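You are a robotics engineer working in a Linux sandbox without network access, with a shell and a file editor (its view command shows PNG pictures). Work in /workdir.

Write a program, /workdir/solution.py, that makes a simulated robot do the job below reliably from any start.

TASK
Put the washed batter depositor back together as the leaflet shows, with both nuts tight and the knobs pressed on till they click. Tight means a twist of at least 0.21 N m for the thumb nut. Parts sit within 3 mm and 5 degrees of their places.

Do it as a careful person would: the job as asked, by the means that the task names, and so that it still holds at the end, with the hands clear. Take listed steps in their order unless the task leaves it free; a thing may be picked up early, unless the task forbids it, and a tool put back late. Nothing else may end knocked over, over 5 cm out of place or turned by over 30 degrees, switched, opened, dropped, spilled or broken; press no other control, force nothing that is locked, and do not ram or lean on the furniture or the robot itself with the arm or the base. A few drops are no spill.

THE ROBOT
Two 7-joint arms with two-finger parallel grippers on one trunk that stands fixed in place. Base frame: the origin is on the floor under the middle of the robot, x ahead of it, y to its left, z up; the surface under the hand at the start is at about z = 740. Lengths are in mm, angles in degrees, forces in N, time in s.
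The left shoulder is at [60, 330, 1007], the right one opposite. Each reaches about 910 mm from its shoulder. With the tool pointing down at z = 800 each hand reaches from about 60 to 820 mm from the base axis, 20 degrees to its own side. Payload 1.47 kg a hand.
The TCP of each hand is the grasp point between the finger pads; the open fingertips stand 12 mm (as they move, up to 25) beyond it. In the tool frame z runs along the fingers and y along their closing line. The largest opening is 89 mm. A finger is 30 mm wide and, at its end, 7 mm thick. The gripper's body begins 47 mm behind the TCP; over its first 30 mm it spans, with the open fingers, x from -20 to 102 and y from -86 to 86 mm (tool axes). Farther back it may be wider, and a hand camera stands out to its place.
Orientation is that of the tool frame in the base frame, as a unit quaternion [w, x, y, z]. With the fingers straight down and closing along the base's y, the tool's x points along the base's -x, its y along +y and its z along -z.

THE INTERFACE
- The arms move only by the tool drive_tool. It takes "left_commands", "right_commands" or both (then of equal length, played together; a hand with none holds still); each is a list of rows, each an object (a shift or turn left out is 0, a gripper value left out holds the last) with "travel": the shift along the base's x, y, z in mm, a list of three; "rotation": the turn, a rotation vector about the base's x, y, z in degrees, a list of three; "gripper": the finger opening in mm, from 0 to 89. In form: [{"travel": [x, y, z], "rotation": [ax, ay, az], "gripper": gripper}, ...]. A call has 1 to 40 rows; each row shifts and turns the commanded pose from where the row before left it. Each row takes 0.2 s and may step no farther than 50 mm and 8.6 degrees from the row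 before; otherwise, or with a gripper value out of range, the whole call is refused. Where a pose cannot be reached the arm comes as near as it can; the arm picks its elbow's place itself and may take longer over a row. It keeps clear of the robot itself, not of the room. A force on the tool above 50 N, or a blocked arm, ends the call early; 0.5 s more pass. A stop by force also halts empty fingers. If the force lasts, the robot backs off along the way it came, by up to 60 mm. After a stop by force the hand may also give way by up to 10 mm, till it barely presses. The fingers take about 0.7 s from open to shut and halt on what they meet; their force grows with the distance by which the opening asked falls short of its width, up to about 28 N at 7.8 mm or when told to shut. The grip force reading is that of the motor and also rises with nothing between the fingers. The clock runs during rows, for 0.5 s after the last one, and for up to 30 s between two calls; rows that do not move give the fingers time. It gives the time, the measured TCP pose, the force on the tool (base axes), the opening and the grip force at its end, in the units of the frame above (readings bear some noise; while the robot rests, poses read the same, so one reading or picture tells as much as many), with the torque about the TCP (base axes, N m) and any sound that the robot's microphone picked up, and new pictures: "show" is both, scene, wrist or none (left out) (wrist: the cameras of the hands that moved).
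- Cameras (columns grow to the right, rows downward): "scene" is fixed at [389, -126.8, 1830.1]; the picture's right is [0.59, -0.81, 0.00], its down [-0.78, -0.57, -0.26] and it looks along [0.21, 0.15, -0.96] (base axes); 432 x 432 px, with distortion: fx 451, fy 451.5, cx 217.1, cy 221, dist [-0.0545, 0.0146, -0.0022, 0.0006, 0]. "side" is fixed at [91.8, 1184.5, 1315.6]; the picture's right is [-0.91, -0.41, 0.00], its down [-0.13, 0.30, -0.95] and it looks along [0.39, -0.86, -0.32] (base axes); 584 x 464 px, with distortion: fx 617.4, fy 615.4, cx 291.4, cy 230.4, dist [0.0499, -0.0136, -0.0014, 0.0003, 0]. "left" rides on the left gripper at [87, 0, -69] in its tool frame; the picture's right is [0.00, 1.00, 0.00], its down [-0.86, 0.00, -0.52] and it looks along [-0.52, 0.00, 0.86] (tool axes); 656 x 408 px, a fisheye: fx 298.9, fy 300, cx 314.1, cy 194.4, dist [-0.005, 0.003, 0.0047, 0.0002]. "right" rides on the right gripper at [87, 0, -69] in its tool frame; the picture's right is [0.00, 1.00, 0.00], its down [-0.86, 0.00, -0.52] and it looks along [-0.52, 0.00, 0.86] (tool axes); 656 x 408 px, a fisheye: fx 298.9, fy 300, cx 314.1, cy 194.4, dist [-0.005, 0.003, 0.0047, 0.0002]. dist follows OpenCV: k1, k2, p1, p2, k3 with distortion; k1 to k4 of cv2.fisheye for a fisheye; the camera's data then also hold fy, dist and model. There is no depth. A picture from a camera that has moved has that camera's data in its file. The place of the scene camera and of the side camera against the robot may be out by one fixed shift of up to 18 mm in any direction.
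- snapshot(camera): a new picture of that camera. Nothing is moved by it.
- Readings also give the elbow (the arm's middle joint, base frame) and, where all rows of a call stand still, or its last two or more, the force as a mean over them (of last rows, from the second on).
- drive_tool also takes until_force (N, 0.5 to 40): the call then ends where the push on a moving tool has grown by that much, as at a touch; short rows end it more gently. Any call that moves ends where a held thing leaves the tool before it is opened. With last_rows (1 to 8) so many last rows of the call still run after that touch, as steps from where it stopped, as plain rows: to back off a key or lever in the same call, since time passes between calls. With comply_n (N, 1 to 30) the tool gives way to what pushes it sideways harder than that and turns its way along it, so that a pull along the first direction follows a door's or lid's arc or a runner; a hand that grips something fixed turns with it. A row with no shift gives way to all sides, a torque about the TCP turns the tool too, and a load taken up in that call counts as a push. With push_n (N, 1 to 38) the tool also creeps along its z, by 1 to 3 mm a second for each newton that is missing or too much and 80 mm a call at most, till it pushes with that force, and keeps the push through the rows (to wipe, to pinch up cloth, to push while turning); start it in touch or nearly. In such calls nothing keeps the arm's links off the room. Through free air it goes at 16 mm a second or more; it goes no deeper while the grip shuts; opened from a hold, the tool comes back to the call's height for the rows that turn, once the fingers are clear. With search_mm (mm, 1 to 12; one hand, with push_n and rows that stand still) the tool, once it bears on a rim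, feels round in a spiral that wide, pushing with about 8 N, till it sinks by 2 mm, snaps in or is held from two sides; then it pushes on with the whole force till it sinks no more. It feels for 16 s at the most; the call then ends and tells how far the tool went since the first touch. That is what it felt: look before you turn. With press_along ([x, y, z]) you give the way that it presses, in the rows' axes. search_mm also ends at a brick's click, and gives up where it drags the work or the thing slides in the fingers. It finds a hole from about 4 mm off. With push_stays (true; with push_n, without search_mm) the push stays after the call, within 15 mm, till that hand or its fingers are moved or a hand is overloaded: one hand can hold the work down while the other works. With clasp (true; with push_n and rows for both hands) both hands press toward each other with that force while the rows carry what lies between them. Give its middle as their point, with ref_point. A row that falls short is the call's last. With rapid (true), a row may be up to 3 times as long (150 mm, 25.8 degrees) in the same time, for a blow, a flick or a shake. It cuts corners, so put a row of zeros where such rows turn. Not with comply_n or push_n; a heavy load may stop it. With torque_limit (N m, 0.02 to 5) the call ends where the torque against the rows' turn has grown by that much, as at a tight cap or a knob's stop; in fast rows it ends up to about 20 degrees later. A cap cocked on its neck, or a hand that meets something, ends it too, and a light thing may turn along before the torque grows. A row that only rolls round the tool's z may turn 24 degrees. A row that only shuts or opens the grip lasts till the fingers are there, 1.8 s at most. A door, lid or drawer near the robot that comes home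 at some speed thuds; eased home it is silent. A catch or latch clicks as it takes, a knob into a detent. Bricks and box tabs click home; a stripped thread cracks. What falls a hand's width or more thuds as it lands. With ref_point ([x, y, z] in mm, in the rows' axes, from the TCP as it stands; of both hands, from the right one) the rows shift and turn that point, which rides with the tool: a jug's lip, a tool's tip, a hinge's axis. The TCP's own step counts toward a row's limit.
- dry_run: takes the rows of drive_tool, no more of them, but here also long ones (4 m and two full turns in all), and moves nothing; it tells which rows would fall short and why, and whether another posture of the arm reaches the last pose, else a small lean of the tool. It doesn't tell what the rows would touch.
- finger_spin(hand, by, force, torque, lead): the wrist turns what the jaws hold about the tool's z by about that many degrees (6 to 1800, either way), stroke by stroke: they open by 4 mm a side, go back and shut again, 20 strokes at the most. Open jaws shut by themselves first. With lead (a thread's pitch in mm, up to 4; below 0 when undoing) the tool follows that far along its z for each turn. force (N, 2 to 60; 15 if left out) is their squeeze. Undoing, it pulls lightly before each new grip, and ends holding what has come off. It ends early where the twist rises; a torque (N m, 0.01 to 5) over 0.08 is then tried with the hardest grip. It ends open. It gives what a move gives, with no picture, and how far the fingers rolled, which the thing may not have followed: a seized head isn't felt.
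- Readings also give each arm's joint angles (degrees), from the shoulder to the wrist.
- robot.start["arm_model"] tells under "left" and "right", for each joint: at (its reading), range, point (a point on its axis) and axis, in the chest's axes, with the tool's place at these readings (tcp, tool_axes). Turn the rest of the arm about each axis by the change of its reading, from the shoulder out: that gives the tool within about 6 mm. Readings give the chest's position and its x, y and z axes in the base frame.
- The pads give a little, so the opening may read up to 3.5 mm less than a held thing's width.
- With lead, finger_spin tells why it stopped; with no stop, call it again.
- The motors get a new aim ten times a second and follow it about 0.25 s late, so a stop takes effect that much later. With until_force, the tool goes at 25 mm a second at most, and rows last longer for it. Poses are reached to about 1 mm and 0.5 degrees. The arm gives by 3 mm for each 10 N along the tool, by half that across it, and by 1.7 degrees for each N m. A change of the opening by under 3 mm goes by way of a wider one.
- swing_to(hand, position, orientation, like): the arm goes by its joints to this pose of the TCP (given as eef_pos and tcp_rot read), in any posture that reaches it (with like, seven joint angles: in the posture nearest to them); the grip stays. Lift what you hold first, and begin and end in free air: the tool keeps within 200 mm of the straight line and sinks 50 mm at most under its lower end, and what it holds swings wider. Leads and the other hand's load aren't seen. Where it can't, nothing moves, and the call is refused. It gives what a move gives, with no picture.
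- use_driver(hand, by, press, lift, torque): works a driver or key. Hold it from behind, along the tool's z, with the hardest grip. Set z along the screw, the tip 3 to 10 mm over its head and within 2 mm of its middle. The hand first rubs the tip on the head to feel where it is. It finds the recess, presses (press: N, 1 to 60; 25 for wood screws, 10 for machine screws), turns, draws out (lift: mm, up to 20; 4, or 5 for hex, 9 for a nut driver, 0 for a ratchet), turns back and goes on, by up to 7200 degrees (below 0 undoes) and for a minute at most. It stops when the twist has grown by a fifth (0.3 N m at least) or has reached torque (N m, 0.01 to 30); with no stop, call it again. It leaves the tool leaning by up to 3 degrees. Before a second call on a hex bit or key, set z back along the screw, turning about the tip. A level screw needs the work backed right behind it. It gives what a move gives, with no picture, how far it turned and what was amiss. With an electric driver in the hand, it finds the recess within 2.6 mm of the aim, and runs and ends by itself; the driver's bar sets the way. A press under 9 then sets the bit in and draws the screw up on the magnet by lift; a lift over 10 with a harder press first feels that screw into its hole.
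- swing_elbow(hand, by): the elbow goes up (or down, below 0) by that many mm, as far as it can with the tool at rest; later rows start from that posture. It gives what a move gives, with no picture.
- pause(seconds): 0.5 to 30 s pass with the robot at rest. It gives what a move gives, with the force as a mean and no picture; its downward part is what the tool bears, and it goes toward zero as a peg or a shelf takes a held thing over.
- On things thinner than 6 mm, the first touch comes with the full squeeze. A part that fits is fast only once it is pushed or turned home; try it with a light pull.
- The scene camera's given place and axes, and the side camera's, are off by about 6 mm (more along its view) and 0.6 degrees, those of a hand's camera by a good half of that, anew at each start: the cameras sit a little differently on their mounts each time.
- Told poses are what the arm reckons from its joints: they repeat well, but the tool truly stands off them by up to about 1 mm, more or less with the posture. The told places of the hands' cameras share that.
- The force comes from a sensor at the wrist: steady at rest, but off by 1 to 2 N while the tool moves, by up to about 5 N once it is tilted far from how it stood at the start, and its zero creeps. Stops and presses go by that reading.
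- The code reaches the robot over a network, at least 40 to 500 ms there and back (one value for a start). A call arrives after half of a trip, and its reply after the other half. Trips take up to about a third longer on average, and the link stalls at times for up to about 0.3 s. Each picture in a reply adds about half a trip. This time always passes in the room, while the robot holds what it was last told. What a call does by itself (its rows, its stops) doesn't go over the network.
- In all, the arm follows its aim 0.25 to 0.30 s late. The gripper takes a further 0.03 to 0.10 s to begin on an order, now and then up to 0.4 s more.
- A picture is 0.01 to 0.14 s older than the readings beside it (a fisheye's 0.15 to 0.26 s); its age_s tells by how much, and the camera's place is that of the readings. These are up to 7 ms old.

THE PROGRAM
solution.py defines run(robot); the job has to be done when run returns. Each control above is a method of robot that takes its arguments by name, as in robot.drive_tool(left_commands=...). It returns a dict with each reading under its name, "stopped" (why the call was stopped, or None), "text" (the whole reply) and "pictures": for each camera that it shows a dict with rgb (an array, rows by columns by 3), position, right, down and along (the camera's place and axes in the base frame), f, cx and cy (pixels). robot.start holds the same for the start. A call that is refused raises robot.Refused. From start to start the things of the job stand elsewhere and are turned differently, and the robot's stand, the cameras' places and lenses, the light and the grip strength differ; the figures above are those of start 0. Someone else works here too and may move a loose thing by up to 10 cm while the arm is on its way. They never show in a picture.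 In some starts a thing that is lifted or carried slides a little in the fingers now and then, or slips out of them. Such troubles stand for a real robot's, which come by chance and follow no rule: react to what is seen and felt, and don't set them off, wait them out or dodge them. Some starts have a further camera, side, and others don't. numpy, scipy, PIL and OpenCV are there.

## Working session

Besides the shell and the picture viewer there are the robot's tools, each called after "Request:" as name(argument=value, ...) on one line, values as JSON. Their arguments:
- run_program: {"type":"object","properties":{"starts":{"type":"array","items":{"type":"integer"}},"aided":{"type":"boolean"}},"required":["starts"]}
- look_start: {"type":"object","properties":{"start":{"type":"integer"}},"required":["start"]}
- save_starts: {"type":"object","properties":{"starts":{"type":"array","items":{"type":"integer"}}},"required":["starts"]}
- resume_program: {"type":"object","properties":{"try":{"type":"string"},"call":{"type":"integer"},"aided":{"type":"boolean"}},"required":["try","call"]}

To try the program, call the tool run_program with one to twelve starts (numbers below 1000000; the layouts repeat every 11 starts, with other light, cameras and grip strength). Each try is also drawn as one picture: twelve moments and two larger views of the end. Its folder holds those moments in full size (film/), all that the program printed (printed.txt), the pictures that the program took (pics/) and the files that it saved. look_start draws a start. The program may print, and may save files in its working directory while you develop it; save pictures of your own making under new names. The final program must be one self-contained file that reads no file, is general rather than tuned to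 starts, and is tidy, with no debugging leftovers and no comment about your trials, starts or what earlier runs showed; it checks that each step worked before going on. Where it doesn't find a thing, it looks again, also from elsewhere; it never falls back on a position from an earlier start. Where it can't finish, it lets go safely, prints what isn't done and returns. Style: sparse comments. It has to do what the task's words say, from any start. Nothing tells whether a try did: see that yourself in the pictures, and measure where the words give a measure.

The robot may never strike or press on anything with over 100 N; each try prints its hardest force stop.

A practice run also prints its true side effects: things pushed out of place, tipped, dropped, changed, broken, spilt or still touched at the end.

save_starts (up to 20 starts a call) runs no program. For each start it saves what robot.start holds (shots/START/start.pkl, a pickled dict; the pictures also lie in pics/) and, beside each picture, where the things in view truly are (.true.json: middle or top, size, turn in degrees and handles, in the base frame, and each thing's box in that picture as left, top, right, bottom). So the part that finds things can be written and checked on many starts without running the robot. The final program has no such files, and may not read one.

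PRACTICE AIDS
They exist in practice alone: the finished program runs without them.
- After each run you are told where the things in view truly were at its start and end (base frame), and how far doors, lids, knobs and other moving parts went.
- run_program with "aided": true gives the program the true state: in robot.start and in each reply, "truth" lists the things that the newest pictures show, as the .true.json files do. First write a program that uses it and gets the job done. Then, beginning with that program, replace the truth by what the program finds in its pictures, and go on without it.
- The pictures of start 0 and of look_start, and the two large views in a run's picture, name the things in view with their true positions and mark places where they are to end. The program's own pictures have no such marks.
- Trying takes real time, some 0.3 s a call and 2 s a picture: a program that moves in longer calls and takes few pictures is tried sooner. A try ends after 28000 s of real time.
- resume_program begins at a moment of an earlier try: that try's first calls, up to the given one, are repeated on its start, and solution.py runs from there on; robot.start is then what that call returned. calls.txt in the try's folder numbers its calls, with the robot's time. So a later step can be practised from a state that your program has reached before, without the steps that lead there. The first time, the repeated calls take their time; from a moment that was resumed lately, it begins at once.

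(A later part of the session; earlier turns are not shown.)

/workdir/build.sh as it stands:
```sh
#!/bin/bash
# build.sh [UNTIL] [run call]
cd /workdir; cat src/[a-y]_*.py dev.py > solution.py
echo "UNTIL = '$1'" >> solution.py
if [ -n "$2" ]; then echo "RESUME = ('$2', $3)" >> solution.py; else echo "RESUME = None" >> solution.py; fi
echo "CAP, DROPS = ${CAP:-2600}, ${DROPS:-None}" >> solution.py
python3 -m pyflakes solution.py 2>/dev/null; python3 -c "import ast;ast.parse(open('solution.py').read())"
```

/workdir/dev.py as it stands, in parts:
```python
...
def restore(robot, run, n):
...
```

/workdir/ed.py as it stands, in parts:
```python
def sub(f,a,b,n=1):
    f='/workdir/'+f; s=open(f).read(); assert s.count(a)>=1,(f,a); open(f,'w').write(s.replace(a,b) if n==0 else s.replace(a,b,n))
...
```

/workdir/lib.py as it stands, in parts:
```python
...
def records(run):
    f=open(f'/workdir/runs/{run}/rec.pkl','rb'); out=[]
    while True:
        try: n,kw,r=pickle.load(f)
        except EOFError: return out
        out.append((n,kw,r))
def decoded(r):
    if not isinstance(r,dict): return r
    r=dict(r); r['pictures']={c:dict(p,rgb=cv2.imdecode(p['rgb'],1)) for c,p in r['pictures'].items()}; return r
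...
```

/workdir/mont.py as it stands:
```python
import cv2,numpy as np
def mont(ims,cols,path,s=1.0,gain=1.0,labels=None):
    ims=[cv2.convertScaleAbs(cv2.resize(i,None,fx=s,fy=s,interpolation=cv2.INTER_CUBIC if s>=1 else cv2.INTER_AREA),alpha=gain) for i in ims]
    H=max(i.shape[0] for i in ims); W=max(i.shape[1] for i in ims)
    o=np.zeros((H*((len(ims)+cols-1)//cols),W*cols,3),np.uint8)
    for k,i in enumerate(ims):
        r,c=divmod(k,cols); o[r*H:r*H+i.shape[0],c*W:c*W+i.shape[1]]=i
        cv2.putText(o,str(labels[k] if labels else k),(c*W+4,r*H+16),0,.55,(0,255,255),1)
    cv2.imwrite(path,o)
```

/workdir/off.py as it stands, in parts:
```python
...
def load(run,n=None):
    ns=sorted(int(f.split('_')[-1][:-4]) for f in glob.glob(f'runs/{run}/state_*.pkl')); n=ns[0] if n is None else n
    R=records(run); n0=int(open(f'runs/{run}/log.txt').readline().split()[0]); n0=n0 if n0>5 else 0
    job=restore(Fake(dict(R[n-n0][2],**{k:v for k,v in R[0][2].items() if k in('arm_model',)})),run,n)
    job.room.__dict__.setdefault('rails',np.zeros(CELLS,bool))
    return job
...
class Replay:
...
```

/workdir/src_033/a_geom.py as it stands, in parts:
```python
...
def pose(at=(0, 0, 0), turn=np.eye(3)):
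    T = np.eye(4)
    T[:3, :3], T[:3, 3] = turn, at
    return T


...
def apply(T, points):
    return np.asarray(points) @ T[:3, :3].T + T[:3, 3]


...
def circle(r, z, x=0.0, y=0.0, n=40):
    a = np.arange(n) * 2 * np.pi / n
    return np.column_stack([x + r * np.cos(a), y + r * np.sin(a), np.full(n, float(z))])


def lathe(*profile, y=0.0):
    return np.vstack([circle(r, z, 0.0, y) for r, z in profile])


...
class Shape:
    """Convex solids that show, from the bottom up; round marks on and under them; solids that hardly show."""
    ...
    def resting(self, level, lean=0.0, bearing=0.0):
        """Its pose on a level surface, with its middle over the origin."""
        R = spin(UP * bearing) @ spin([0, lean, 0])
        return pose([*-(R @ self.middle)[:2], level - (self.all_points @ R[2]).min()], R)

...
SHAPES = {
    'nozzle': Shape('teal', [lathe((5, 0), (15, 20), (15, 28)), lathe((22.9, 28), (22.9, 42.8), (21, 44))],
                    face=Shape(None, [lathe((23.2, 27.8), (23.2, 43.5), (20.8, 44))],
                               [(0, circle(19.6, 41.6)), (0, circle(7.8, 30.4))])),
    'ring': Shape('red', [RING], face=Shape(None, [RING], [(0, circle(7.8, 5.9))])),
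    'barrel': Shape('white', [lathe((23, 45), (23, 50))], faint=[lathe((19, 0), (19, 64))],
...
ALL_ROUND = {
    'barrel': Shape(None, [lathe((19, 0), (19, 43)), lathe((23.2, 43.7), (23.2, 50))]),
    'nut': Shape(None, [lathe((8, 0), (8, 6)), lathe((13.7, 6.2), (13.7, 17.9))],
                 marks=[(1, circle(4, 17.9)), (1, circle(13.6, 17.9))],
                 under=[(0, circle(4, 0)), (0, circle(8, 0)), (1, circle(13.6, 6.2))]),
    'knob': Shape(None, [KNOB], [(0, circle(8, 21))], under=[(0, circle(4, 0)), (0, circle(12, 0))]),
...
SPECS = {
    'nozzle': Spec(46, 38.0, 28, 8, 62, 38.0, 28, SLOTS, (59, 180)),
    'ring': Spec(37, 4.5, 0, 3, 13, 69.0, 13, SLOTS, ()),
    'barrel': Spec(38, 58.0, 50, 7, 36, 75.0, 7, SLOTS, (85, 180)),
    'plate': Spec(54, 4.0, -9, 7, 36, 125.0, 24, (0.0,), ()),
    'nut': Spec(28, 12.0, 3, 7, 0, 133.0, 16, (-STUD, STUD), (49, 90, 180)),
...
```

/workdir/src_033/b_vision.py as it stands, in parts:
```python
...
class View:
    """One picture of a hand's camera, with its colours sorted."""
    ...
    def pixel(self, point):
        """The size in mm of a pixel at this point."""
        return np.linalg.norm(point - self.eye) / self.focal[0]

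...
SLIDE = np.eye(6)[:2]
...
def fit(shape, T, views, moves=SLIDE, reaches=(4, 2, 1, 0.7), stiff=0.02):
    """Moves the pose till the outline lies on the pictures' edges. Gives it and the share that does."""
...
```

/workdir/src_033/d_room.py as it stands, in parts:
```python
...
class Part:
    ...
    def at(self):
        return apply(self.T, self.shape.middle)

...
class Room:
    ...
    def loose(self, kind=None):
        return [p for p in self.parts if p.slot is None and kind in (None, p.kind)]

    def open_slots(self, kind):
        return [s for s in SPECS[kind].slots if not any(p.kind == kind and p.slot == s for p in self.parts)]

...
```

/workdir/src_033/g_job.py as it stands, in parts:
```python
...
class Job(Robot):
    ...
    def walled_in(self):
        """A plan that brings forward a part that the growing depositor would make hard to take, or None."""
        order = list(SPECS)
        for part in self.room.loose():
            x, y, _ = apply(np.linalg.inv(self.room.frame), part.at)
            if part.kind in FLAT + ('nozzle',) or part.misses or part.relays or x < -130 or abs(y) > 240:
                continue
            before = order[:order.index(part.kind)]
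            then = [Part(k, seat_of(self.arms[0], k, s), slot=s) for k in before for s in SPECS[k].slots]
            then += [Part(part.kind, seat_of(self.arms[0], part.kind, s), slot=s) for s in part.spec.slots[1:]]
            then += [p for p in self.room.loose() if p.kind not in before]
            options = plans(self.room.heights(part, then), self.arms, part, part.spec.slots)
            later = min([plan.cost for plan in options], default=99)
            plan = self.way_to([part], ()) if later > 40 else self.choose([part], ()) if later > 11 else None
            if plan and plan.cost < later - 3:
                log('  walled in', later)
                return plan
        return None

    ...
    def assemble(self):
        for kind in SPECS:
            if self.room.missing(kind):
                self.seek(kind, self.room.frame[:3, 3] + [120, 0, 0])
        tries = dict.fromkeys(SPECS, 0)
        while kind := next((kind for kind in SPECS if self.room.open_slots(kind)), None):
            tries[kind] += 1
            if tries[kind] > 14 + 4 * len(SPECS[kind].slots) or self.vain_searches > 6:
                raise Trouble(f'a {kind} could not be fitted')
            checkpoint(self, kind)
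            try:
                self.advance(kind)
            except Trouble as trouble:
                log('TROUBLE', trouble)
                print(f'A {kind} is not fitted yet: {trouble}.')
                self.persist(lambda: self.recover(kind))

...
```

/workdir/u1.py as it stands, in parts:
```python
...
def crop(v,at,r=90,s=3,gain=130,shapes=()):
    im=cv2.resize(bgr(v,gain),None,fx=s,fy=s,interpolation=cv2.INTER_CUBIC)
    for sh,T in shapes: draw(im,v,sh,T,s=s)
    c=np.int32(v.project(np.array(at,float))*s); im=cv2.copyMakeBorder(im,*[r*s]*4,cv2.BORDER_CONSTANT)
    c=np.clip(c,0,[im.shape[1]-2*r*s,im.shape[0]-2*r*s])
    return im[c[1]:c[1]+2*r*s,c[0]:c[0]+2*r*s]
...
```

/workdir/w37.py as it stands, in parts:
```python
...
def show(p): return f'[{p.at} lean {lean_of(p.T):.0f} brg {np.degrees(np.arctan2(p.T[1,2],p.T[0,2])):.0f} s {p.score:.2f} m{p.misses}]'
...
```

View /workdir/runs/033_start136/film.png

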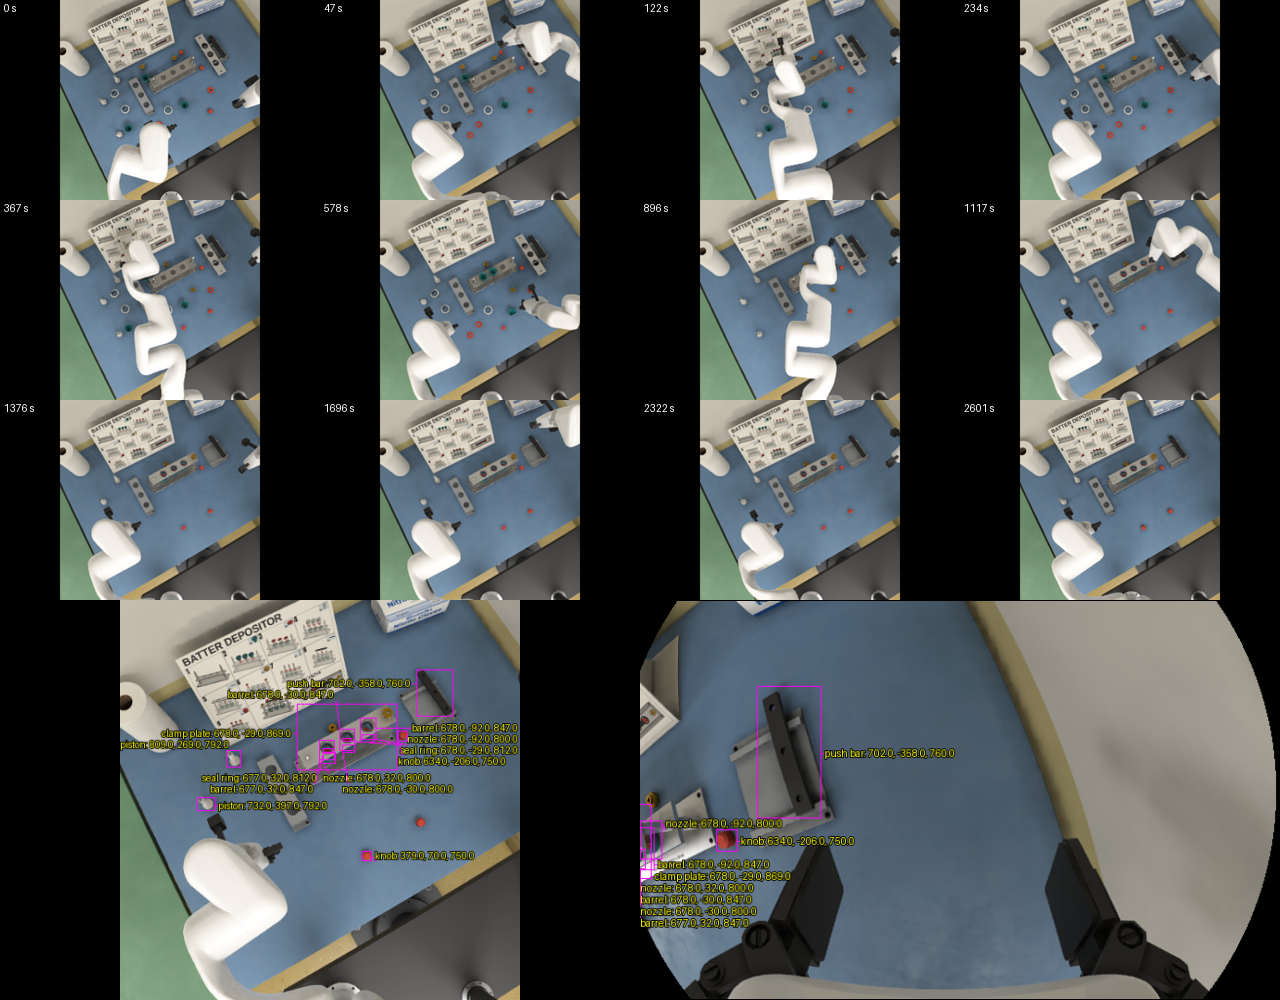

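```bash
cd /workdir && python3 - <<'E'
from ed import *
sub('src/g_job.py',"""or part.misses or part.relays or x < -130 or abs(y) > 240:""","""or part.misses + part.relays > 5 or x < -130 or abs(y) > 240:""")
sub('src/g_job.py',"tries[kind] > 14 + 4 *","tries[kind] > 20 + 4 *")
E
cat > w41.py <<'E'
# what walled_in would do at each first-of-kind checkpoint
from off import *
import lib
lib.log=lambda *a:None
for run in sys.argv[1:]:
    ns=sorted(int(f.split('_')[-1][:-4]) for f in glob.glob(f'runs/{run}/state_*.pkl')); out=[]; RR=records(run)
    import off; off.records=lambda r:RR
    for n in ns:
        job=restore(Replay(run,n),run,n); kind=next((k for k in SPECS if job.room.open_slots(k)),None)
        if len(job.room.open_slots(kind))==len(SPECS[kind].slots) and any(p.misses+p.relays for p in job.room.loose()):
            try: p=job.walled_in()
            except SystemExit: out.append(f'{n}:looks'); continue
            if p: out.append(f'{n}:{p.part.kind}{p.part.at[:2].round()}m{p.part.misses}r{p.part.relays} {p.cost:.0f}')
    print(run,*out); off.records=records
E
timeout 550 python3 w41.py 033_start136 032_start122 033_start134 033_start140 032_start130 032_start132
```

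```text
033_start136 92:nut[810. 101.]m0r0 9 116:nut[766. -94.]m0r0 9 137:nut[759. -30.]m0r0 27 150:nut[757. -33.]m1r0 28 164:nut[757. -33.]m1r0 29 286:nut[759. -28.]m1r0 34 359:nut[759. -28.]m1r0 34 431:looks 456:looks
032_start122 88:ring[575. 287.]m0r0 11
033_start134
033_start140 95:knob[763.  79.]m0r0 9 116:nut[796.  24.]m0r0 10 137:nut[609.   6.]m0r0 9
032_start130
032_start132
```

```bash
cd /workdir && ./B 033_start136 125 150 150; python3 - <<'E'
from w37 import *
run='033_start136'; R=records(run); job=restore(Replay(run,150),run,150); print([show(p) for p in job.room.loose('nut')])
ims=[]
for n in range(134,151):
    r=R[n][2]
    if r.get('pictures'):
        for side,p in decoded(r)['pictures'].items():
            v=View(p,r[side+'_width'],job.arms[side=='left'].fix); ims.append(crop(v,(757,-30,750),60,3)); print(n,end=' ')
        print([ (t['centre'],t.get('tilt')) for t in r.get('truth',[]) if 'nut' in t['name']])
cv2.imwrite('v/a.png',np.hstack(ims))
E
```

```text
126 sight 2 [766.25 -94.45 740.83] 1.0 free [767.08 -94.35 741.7 ] 1.39 1.0
129 grip nut 27.2 21.2 [-0.31 -0.13 0.28]
130 in hand [ 0.21 0.01 -0.38] 0.16 1.0
133 TROUBLE it slipped from the fingers
137 CHECKPOINT nozzle 3 318.9
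137 CHECKPOINT nozzle 3 318.9
137 plan nut [758.85 -30.26 752.6 ] 49 right 26.76 [11. 16.] 38.87 None [-52.5 16. ] 49.0 [389.55 -22.55]
137 walled in 99
141 sight 1 [750.64 -27.47 746.44] 0.57 free [747.86 -29.11 741.13] 44.43 0.42
141 plan nut [756.32 -30.41 752.77] 45 right 31.73 [-12.39 16. ] 39.84 None [-52.5 16. ] 45.27 [390.89 -22.14]
146 TROUBLE it lies another way up
150 CHECKPOINT nozzle 3 349.6
150 CHECKPOINT nozzle 3 349.6
150 plan nozzle [736.65 117.47 762.83] 0 left 6.37 [60. 0.] 57 62.0 [-52.59 0. ] 0 
['[[541.1 -89.7 749.8] lean 0 brg 0 s 1.59 m0]', '[[757.4 -32.8 749.7] lean 180 brg 0 s 1.40 m1]']
137 []
141 []
146 []
150 []
```

View /workdir/v/a.png

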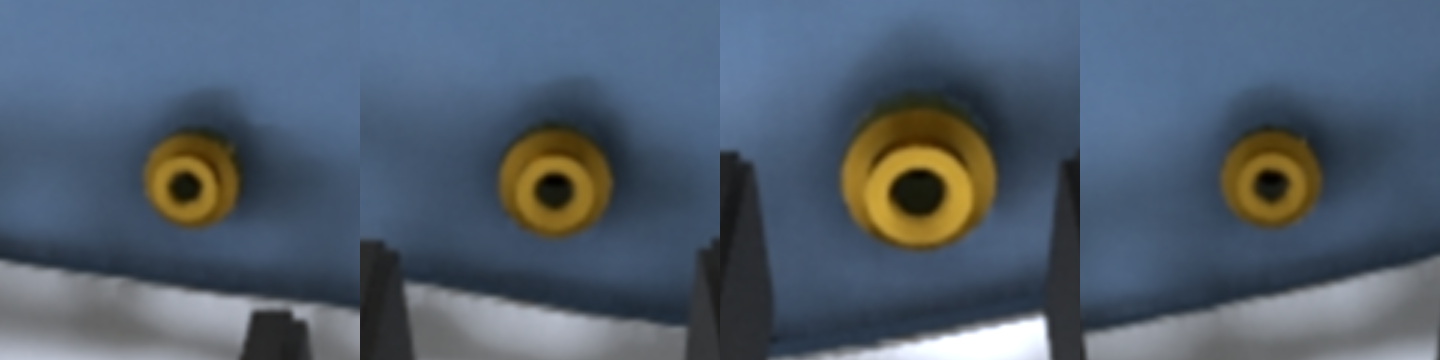

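```bash
cd /workdir && ./build.sh piston 033_start136 150 && tail -3 solution.py
```

```text
UNTIL = 'piston'
RESUME = ('033_start136', 150)
CAP, DROPS = 2600, None
```

Request:
resume_program(try="033_start136", call=150, aided=true)

```text
start 136: the program ran to its end; ended at 2602 s after 987 calls; force stops 0; side effects: none; picture: runs/034_start136/film.png
truly, at the start (base frame, mm): nozzle middle [486.0, 3.0, 762.0], turned 80.0 degrees; seal ring middle [491.0, -183.0, 743.0], turned -8.0 degrees; barrel middle [506.0, 99.0, 772.0], turned -45.0 degrees; piston middle [809.0, 269.0, 792.0], turned -174.0 degrees; nozzle middle [526.0, 338.0, 762.0], turned 178.0 degrees; seal ring middle [465.0, 181.0, 743.0], turned 2.0 degrees; barrel middle [737.0, 316.0, 772.0], turned 157.0 degrees; piston middle [732.0, 397.0, 792.0], turned -72.0 degrees; nozzle middle [735.0, 119.0, 762.0], turned -141.0 degrees; seal ring middle [437.0, 254.0, 743.0], turned -102.0 degrees; barrel middle [628.0, 304.0, 772.0], turned -91.0 degrees; piston middle [523.0, 402.0, 792.0], turned -2.0 degrees; clamp plate middle [678.0, -292.0, 760.0], turned 0.0 degrees; push bar middle [702.0, -358.0, 760.0], turned 2.0 degrees; knob middle [634.0, -206.0, 750.0], turned 84.0 degrees; knob middle [777.0, -150.0, 750.0], turned 52.0 degrees
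truly, at the end (base frame, mm): nozzle middle [677.0, -92.0, 800.0], turned -168.0 degrees; seal ring middle [677.0, -92.0, 812.0], turned -92.0 degrees; barrel middle [678.0, -30.0, 847.0], turned -31.0 degrees; piston middle [809.0, 269.0, 792.0], turned -174.0 degrees; nozzle middle [678.0, -30.0, 800.0], turned 178.0 degrees; seal ring middle [678.0, 33.0, 812.0], turned -60.0 degrees; barrel middle [678.0, 33.0, 847.0], turned 150.0 degrees; piston middle [732.0, 397.0, 792.0], turned -72.0 degrees; nozzle middle [678.0, 33.0, 800.0], turned 107.0 degrees; seal ring middle [678.0, -29.0, 812.0], turned 87.0 degrees; barrel middle [677.0, -92.0, 847.0], turned -74.0 degrees; piston middle [523.0, 402.0, 792.0], turned -2.0 degrees; clamp plate middle [678.0, -30.0, 869.0], turned 90.0 degrees; push bar middle [702.0, -358.0, 760.0], turned 2.0 degrees; knob middle [634.0, -206.0, 750.0], turned 84.0 degrees; knob middle [379.0, 70.0, 750.0], turned -8.0 degrees
A nozzle is not fitted yet: it slipped from the fingers.
A plate is not fitted yet: it slipped from the fingers.
A plate is not fitted yet: it slipped from the fingers.
A nut is not fitted yet: it lies another way up.
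A nut is not fitted yet: it is not where it was.
A nut is not fitted yet: it is not where it was.
A nut is not fitted yet: it has moved.
A nut is not fitted yet: it lies another way up.
A nut is not fitted yet: it lies another way up.
A nut is not fitted yet: it lies another way up.
A nut is not fitted yet: it is not where it was.
A nut is not fitted yet: it is not where it was.
```

```bash
cd /workdir && cp final_031.py solution.py; ./B 034_start136 150 1000 130 | grep  "plan nut\|TROUBLE\|sight\|grip nut\|twisted" | awk '$1<200 || $1>440' | head -75
```

```text
150 plan nut [757.45 -32.77 749.73] 180 right 28.39 [ 0. 16.] 38.2 None [-52.5 16. ] 180.0 [390.94 -21.23]
154 sight 1 [757.44 -33.14 758.83] 0.57 free [757. -33.14 756.69] 178.08 0.6
154 plan nut [757.44 -33.14 749.83] 180 right 32.29 [ 0. 16.] 38.2 None [-52.5 16. ] 180.0 [390.94 -21.23]
156 sight 2 [757.49 -33.27 758.83] 0.52 free [756.95 -33.34 757.04] 178.55 0.52
160 grip nut 27.6 27.0 [-0.13 0.17 -1.09]
178 sight 1 [734.55 118.9 739.66] 0.88 free [733.83 117.32 738.97] 2.37 0.95
178 sight 1 [734.55 118.9 739.66] 0.88 free [733.83 117.32 738.99] 2.38 0.95
178 sight 1 [734.55 118.89 739.66] 0.89 free [733.82 117.32 738.98] 2.38 0.95
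180 sight 2 [734.82 118.83 739.66] 0.91 free [734.56 118.21 739.35] 0.82 0.92
441 sight 1 [627.02 304.48 739.66] 0.94 free [626.91 303.94 740.58] 0.53 0.95
443 sight 2 [627.05 304.31 739.66] 0.83 free [627.22 301.69 739.97] 3.21 0.91
470 sight 1 [ 678.45 -292.66 756.83] 0.99 free [ 678.18 -292.66 756.2 ] 0.21 1.0
474 sight 2 [ 678.23 -292.84 756.83] 0.95 free [ 678.1 -292.89 756.53] 0.51 0.97
484 TROUBLE it slipped from the fingers
501 sight 1 [ 767.48 -153.94 751.07] 0.81 free [ 767.46 -154.27 749.58] 3.76 0.99
503 sight 2 [ 767.56 -154.02 751.07] 0.7 free [ 767.65 -154.38 749.83] 3.71 0.99
511 TROUBLE it slipped from the fingers
524 sight 1 [ 735.34 -132.99 795.47] 0.86 free [ 735.45 -133.12 795.47] 23.21 0.88
526 sight 2 [ 735.34 -132.94 795.47] 0.88 free [ 735.38 -133.13 795.15] 23.01 0.89
553 sight 1 [ 480.14 -198.68 740.83] 1.0 free [ 480.11 -198.75 740.59] 0.35 1.0
555 sight 2 [ 480.19 -198.6 740.83] 1.0 free [ 480.2 -198.73 740.54] 0.14 0.99
576 plan nut [542.14 -90.23 749.83] 0 right 0.61 [90. 0.] 39 -122.0 [112.39 0. ] 0 
581 sight 1 [541.88 -90.07 740.83] 1.0 free [542.14 -89.91 740.53] 1.25 1.0
581 plan nut [541.88 -90.07 749.83] 0 right 4.56 [90. 0.] 39 -122.0 [112.39 0. ] 0 
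583 sight 2 [541.86 -90.22 740.83] 1.0 free [541.96 -89.41 741.37] 1.54 1.0
586 grip nut 27.6 21.7 [-0.26 0.12 -0.19]
609 twisted 0.3 -14.7 [-0.02 0.03 -0.02] stopped in row 8 (right hand): the torque grew by the amount asked; the commanded pose is
616 plan nut [394.4 -23.31 752.58] 49 right 16.69 [-39.24 -6. ] 39 None [-52.5 43. ] 0 [515.96 5.26]
621 sight 1 [388.28 -17.91 745.7 ] 0.68 free [388.06 -17.8 744.26] 36.11 0.71
621 plan nut [392.56 -21.46 752.78] 38 right 20.49 [-39.53 -26.17] 39 None [-67.5 12. ] 0 [520.53 -1.27]
625 TROUBLE it lies another way up
710 plan nut [387.77 -16.17 752.77] 46 right 12.34 [15.62 -6. ] 39 None [-52.5 40.28] 0 [516.49 4.57]
714 sight 1 [380.06 -22.75 746.91] 0.38 free [376.62 -23.8 740.82] 52.44 0.53
714 TROUBLE it is not where it was
718 plan nut [387.77 -16.17 752.77] 46 right 17.5 [15.62 -6. ] 39 None [-52.5 40.28] 0 [516.49 4.57]
721 sight 1 [379.84 -22.25 746.89] 0.39 free [376.49 -23.16 740.93] 51.94 0.5
721 TROUBLE it is not where it was
799 plan nut [388.72 -16.98 752.77] 49 right 12.64 [30.49 -6. ] 39 None [-52.5 43.03] 0 [515.96 5.27]
804 sight 1 [379.8 -25.76 748.23] 0.41 free [377.49 -27.51 743.25] 61.98 0.66
804 plan nut [386.63 -22.04 752.76] 60 right 17.07 [ 28.56 -18. ] 39 None [-52.5 41.78] 0 [514.91 6.63]
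808 sight 2 [380.32 -25.3 748.86] 0.28 free [381.5 -24.57 751.22] 55.54 0.3
808 TROUBLE it has moved
812 plan nut [386.63 -22.04 752.76] 60 left 18.82 [-151.44 42. ] 39 None [-150. -17.78] 0 [513.54 -3.73]
818 sight 1 [389.84 -19.2 739.66] 0.85 free [389.99 -18.95 734.52] 0.16 0.97
818 plan nut [389.84 -19.2 748.66] 0 left 8.85 [-150. 0.] 39 122.0 [82.41 0. ] 0 
821 TROUBLE it lies another way up
904 plan nut [389.44 -20.53 748.4 ] 0 left 1.05 [0. 0.] 39 122.0 [82.41 0. ] 0 
910 sight 1 [391.95 -19.15 739.66] 0.4 free [390.4 -19.12 734.58] 1.25 0.8
910 plan nut [391.95 -19.15 748.66] 0 left 4.55 [0. 0.] 39 122.0 [82.41 0. ] 0 
912 TROUBLE it lies another way up
916 plan nut [389.65 -19.01 748.66] 180 left 34.49 [ 0. -12.] 39 None [-97.5 64. ] 104 [522.32 17.64]
920 sight 1 [389.48 -18.97 757.66] 0.58 free [389.21 -19.02 756.7 ] 178.39 0.56
920 plan nut [389.48 -18.97 748.66] 180 left 34.64 [0. 0.] 38.2 None [-142.5 0. ] 180.0 [520. 0.]
925 sight 2 [389.6 -19. 757.66] 0.54 free [389.67 -19.08 757.18] 178.12 0.55
928 grip nut 27.9 26.9 [ 0.4 -0. 0.74]
939 plan nut [521.14 1.35 748.99] 180 left 38.49 [-142.5 -12. ] 39 None [-97.5 64. ] 104 [522.32 17.64]
943 sight 1 [526.8 -2.55 745.28] 0.65 free [526.86 -2.1 744.2 ] 43.8 0.68
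943 plan nut [520.39 -2.72 751.61] 45 left 24.79 [ 1.5 42. ] 39 None [-142.5 -3.39] 0 [515.6 -3.37]
947 TROUBLE it lies another way up
```

```bash
cd /workdir && cat > w42.py <<'E'
from w37 import *
import lib
lib.log=lambda *a:None
def nutviews(run,base,calls):
    R=records(run); job=load(run); out=[]
    for n in calls:
        r=R[n-base][2]
        for side,p in (decoded(r).get('pictures') or {}).items():
            v=View(p,r[side+'_width'],job.arms[side=='left'].fix); v.call=n; v.level=job.arms[side=='left'].frame[2,3]; out.append(v)
    return out
if __name__=='__main__':
    S=ALL_ROUND['nut']; ims=[]
    for v,at in zip(nutviews('034_start136',150,(156,621,625,714,808,818,821,925,943,947)),[(757.4,-33)]+[(389.6,-19)]*7+[(520,0)]*2):
        T,m=fit(S,pose((*at,0))@SHAPES['nut'].resting(v.level,180),[v],SLIDE,stiff=0.05); print(v.call,T[:3,3],round(m,2))
        c=apply(T,S.middle); r=int(20/v.pixel(c))
        ims.append(np.vstack([cv2.resize(crop(v,c,r,8,130,sh),(300,300)) for sh in ([],[(S,T)])]))
    cv2.imwrite('v/a.png',np.vstack([np.hstack(ims[:5]),np.hstack(ims[5:])]))
E
python3 w42.py
```

```text
156 [757.5 -33.3 758.8] 0.46
621 [390.5 -19.6 758.8] 0.58
625 [390.3 -19.6 758.8] 0.52
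714 [390.7 -19.8 758.8] 0.55
808 [390.4 -19.6 758.8] 0.51
818 [390.  -19.  757.7] 0.65
821 [389.7 -19.2 757.7] 0.47
925 [389.8 -19.  757.7] 0.51
943 [520.6   1.3 757.7] 0.53
947 [521.2   1.7 757.7] 0.6
```

View /workdir/v/a.png

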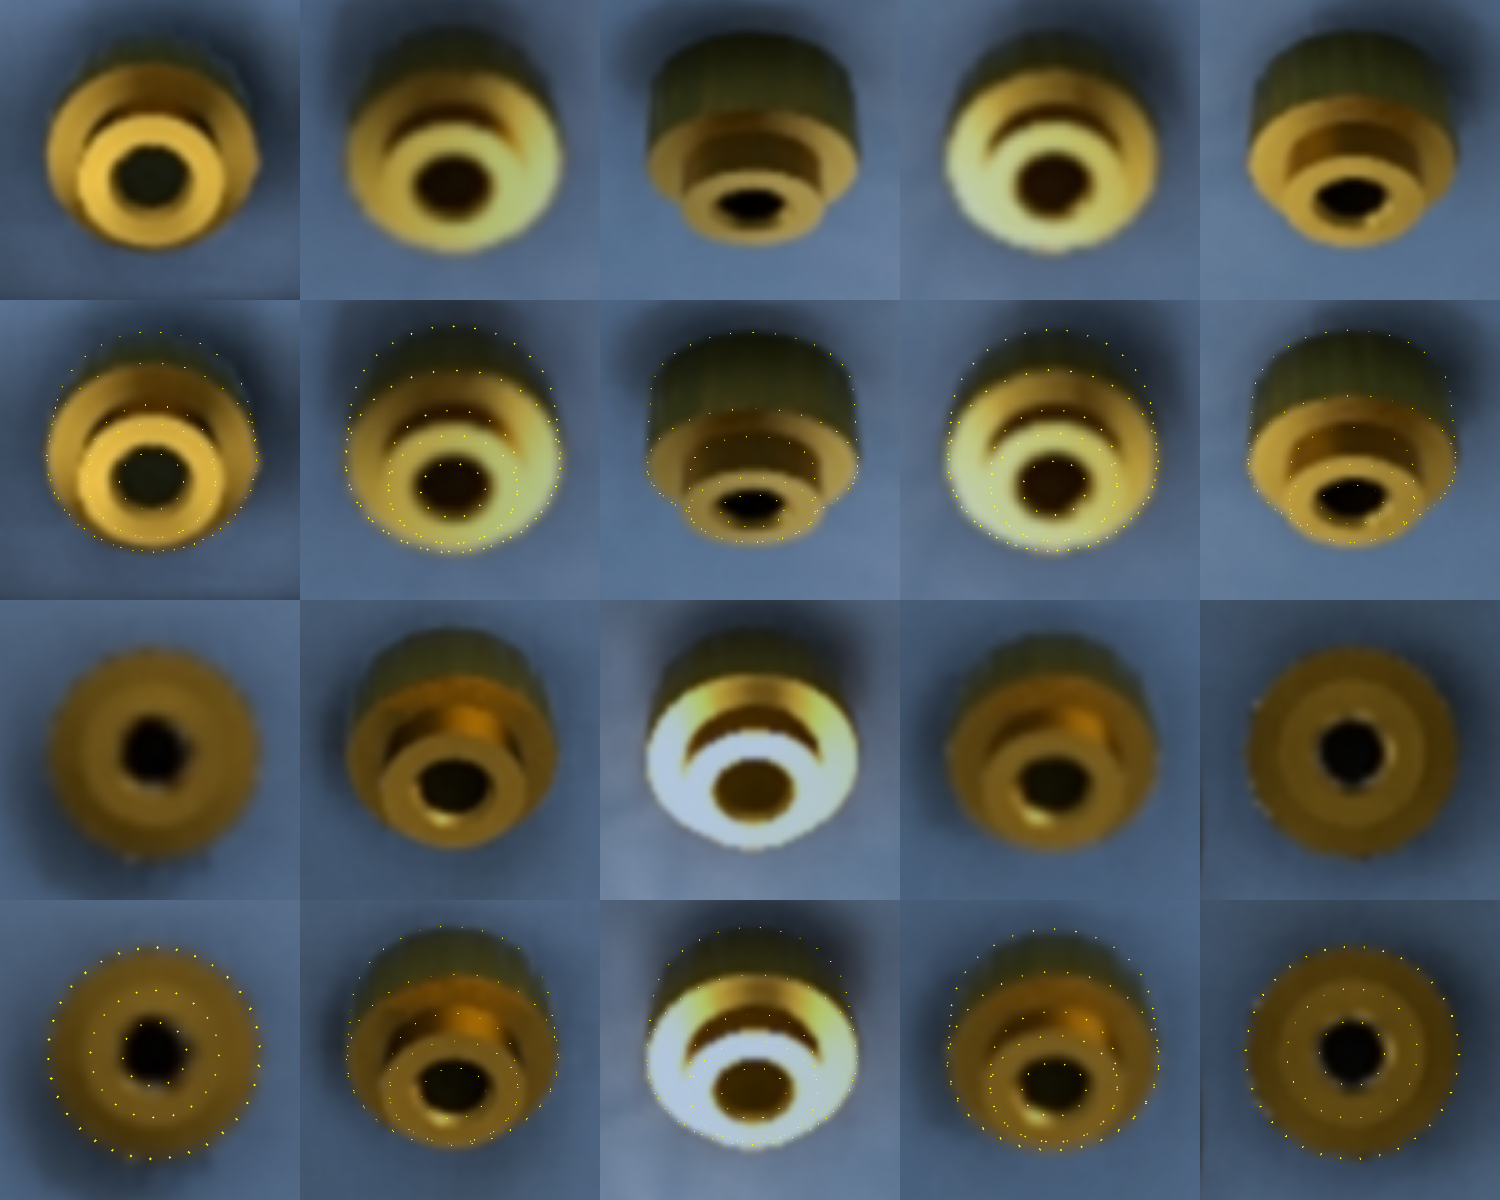

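```bash
cd /workdir && cat > w43.py <<'E'
from w42 import *
def model(rc,rh,hc,R,zl,rb):
    return Shape(None,[lathe((rc,0),(rc,hc)),lathe((R,zl),(R,17.9))],marks=[(1,circle(4,17.9)),(1,circle(13.6,17.9))],under=[(0,circle(rh,0)),(0,circle(rc,0)),(1,circle(rb,zl))])
V=nutviews('034_start136',150,(154,156,621,625,714,808,812,818,821,910,912,920,925,943,947))
Ts=[pose((*((757.4,-33) if v.call<200 else (520.8,1.5) if v.call>930 else (390.2,-19.4)),0))@SHAPES['nut'].resting(v.level,180) for v in V]
def ev(x): return [fit(model(*x),T,[v],SLIDE,(2,1,0.7),0.05)[1] for v,T in zip(V,Ts)]
x=np.array([9,4.6,6,13.7,6.5,13.6]); best=np.mean(ev(x)); print(np.mean(ev([8,4,6,13.7,6.2,13.6])),best)
for step in (0.4,0.2,0.2):
    for i in range(6):
        for d in (step,-step):
            while True:
                y=x.copy(); y[i]+=d; m=np.mean(ev(y))
                if m>best+0.002: x,best=y,m
                else: break
    print(x,round(best,3))
print(np.round(ev(x),2).tolist())
E
python3 w43.py; grep -H "plan \(nut\|knob\)" runs/0[123]*/log.txt | sed 's/\[[^]]*\]/[]/' | awk '$5>20{split($1,a,"/"); k=a[2]" "$3" "int(($5+22)/45)*45; c[k]++} END{for(k in c) printf "%s x%d\n",k,c[k]}' | sort | tr '\n' ';'
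```

```text
0.5481605363099249 0.7680553760388554
[ 9.   5.   6.4 13.7  6.5 13.6] 0.795
[ 9.2  5.   6.2 13.5  6.3 13.6] 0.818
[ 9.2  5.   6.2 13.5  6.3 13.6] 0.818
[0.79, 0.84, 0.83, 0.91, 0.78, 0.86, 0.78, 0.87, 0.85, 0.7, 0.8, 0.74, 0.77, 0.82, 0.91]
019_start2 nut 45 x10;020_start30 nut 180 x1;021_start34 knob 90 x2;021_start41 nut 180 x1;021_start41 nut 45 x4;021_start41 nut 90 x12;021_start43 nut 180 x1;021_start43 nut 45 x3;021_start43 nut 90 x6;022_start48 nut 180 x2;022_start48 nut 45 x6;022_start50 nut 180 x3;022_start50 nut 90 x2;022_start52 nut 45 x1;023_start56 nut 180 x4;023_start56 nut 45 x5;023_start56 nut 90 x2;023_start59 nut 90 x2;023_start60 knob 180 x2;023_start60 knob 90 x4;023_start60 nut 180 x1;023_start60 nut 45 x3;023_start60 nut 90 x1;023_start62 nut 90 x8;023_start63 knob 180 x2;023_start63 knob 90 x2;024_start67 nut 180 x1;024_start68 knob 90 x4;024_start78 nut 90 x5;033_start136 nut 45 x2;034_start136 nut 180 x5;034_start136 nut 45 x8;
```

```bash
cd /workdir && ls && cmp solution.py final_031.py && echo same; wc -l src/*.py final_031.py; diff -r src src_031 | head -150
```

```text
B
C
L
P.py
S
Z.py
ba.pkl
ba.py
ba2.py
ba3.py
build.sh
cam.py
dev.py
e1.py
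e2.py
ed.py
final.py
final_031.py
ik.py
lib.py
lib0.py
m.py
mont.py
off.py
ortho.py
pics
rp.py
runs
shots
solution.py
src
src_020
src_021
src_022
src_023
src_024
src_026
src_027
src_031
src_033
src_old
src_pre
start0
sw.py
t1.py
t2.py
t3.py
t4.py
t5.py
t6.py
t7.py
t8.py
t9.py
u1.py
u10.py
u2.py
u3.py
u4.py
u5.py
u6.py
u7.py
u8.py
u9.py
up.py
v
vert.py
w1.py
w10.py
w11.py
w12.py
w13.py
w14.py
w15.py
w16.py
w17.py
w18.py
w19.py
w2.py
w20.py
w21.py
w22.py
w23.py
w24.py
w25.py
w26.py
w27.py
w28.py
w29.py
w3.py
w30.py
w31.py
w32.py
w33.py
w34.py
w35.py
w36.py
w37.py
w38.py
w39.py
w4.py
w40.py
w41.py
w42.py
w43.py
w5.py
w6.py
w7.py
w8.py
w9.py
x1.py
x2.py
x3.py
x4.py
x5.py
x6.py
x7.py
x8.py
x9.py
x_hand.py
same
   278 src/a_geom.py
   281 src/b_vision.py
   271 src/c_arm.py
   375 src/d_room.py
   261 src/e_plan.py
   219 src/f_job.py
   449 src/g_job.py
    11 src/z_run.py
  2114 final_031.py
  4259 total
diff -r src/c_arm.py src_031/c_arm.py
6d5
< FLANGE, WRIST = 247.0, 76.0  # the wrist stands so far behind the TCP and so far beside the tool's axis
83,84c82,83
<         flange = tools[..., :3, 3] - FLANGE * z - self.shoulder
<         wrist = flange - WRIST * unit(flange - (flange * z).sum(-1, keepdims=True) * z)
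---
>         flange = tools[..., :3, 3] - 247 * z - self.shoulder
>         wrist = flange - 76 * unit(flange - (flange * z).sum(-1, keepdims=True) * z)
178c177
<                 raise Trouble('the hand is not where it has to be')
---
>                 raise Trouble('the arm fell short')
diff -r src/e_plan.py src_031/e_plan.py
57,59c57
<         # with the tool leaning far, the wrist may flip to the underside of its flange
<         flipped = (tools @ [0, 0, -FLANGE, 1])[:, :3] - WRIST * tools[:, :3, 0] * np.sign(tools[:, 2:3, 0])
<         for point in (wrist, 0.7 * wrist + 0.3 * elbow, np.where(abs(tools[:, 2:3, 0]) > 0.7, flipped, wrist)):
---
>         for point in (wrist, 0.7 * wrist + 0.3 * elbow):
diff -r src/g_job.py src_031/g_job.py
111c111
<             if part.kind in FLAT + ('nozzle',) or part.misses + part.relays > 5 or x < -130 or abs(y) > 240:
---
>             if part.kind in FLAT + ('nozzle',) or part.misses or part.relays or x < -130 or abs(y) > 240:
152,156c152
<             guesses = [same[0]]
<             if part.kind == 'nozzle':  # lying, it has much the same outline however it is turned
<                 others = self.room.spot(view, part.kind, arm.frame[2, 3], zone_round(part.at, 30))
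<                 guesses += filter(same[0].clashes, [part] + others)
<             T, match = max((self.sight(arm, guess, [view]) for guess in guesses), key=lambda f: f[1])
---
>             T, match = self.sight(arm, same[0], [view])
423c419
<             if tries[kind] > 20 + 4 * len(SPECS[kind].slots) or self.vain_searches > 6:
---
>             if tries[kind] > 14 + 4 * len(SPECS[kind].slots) or self.vain_searches > 6:
```

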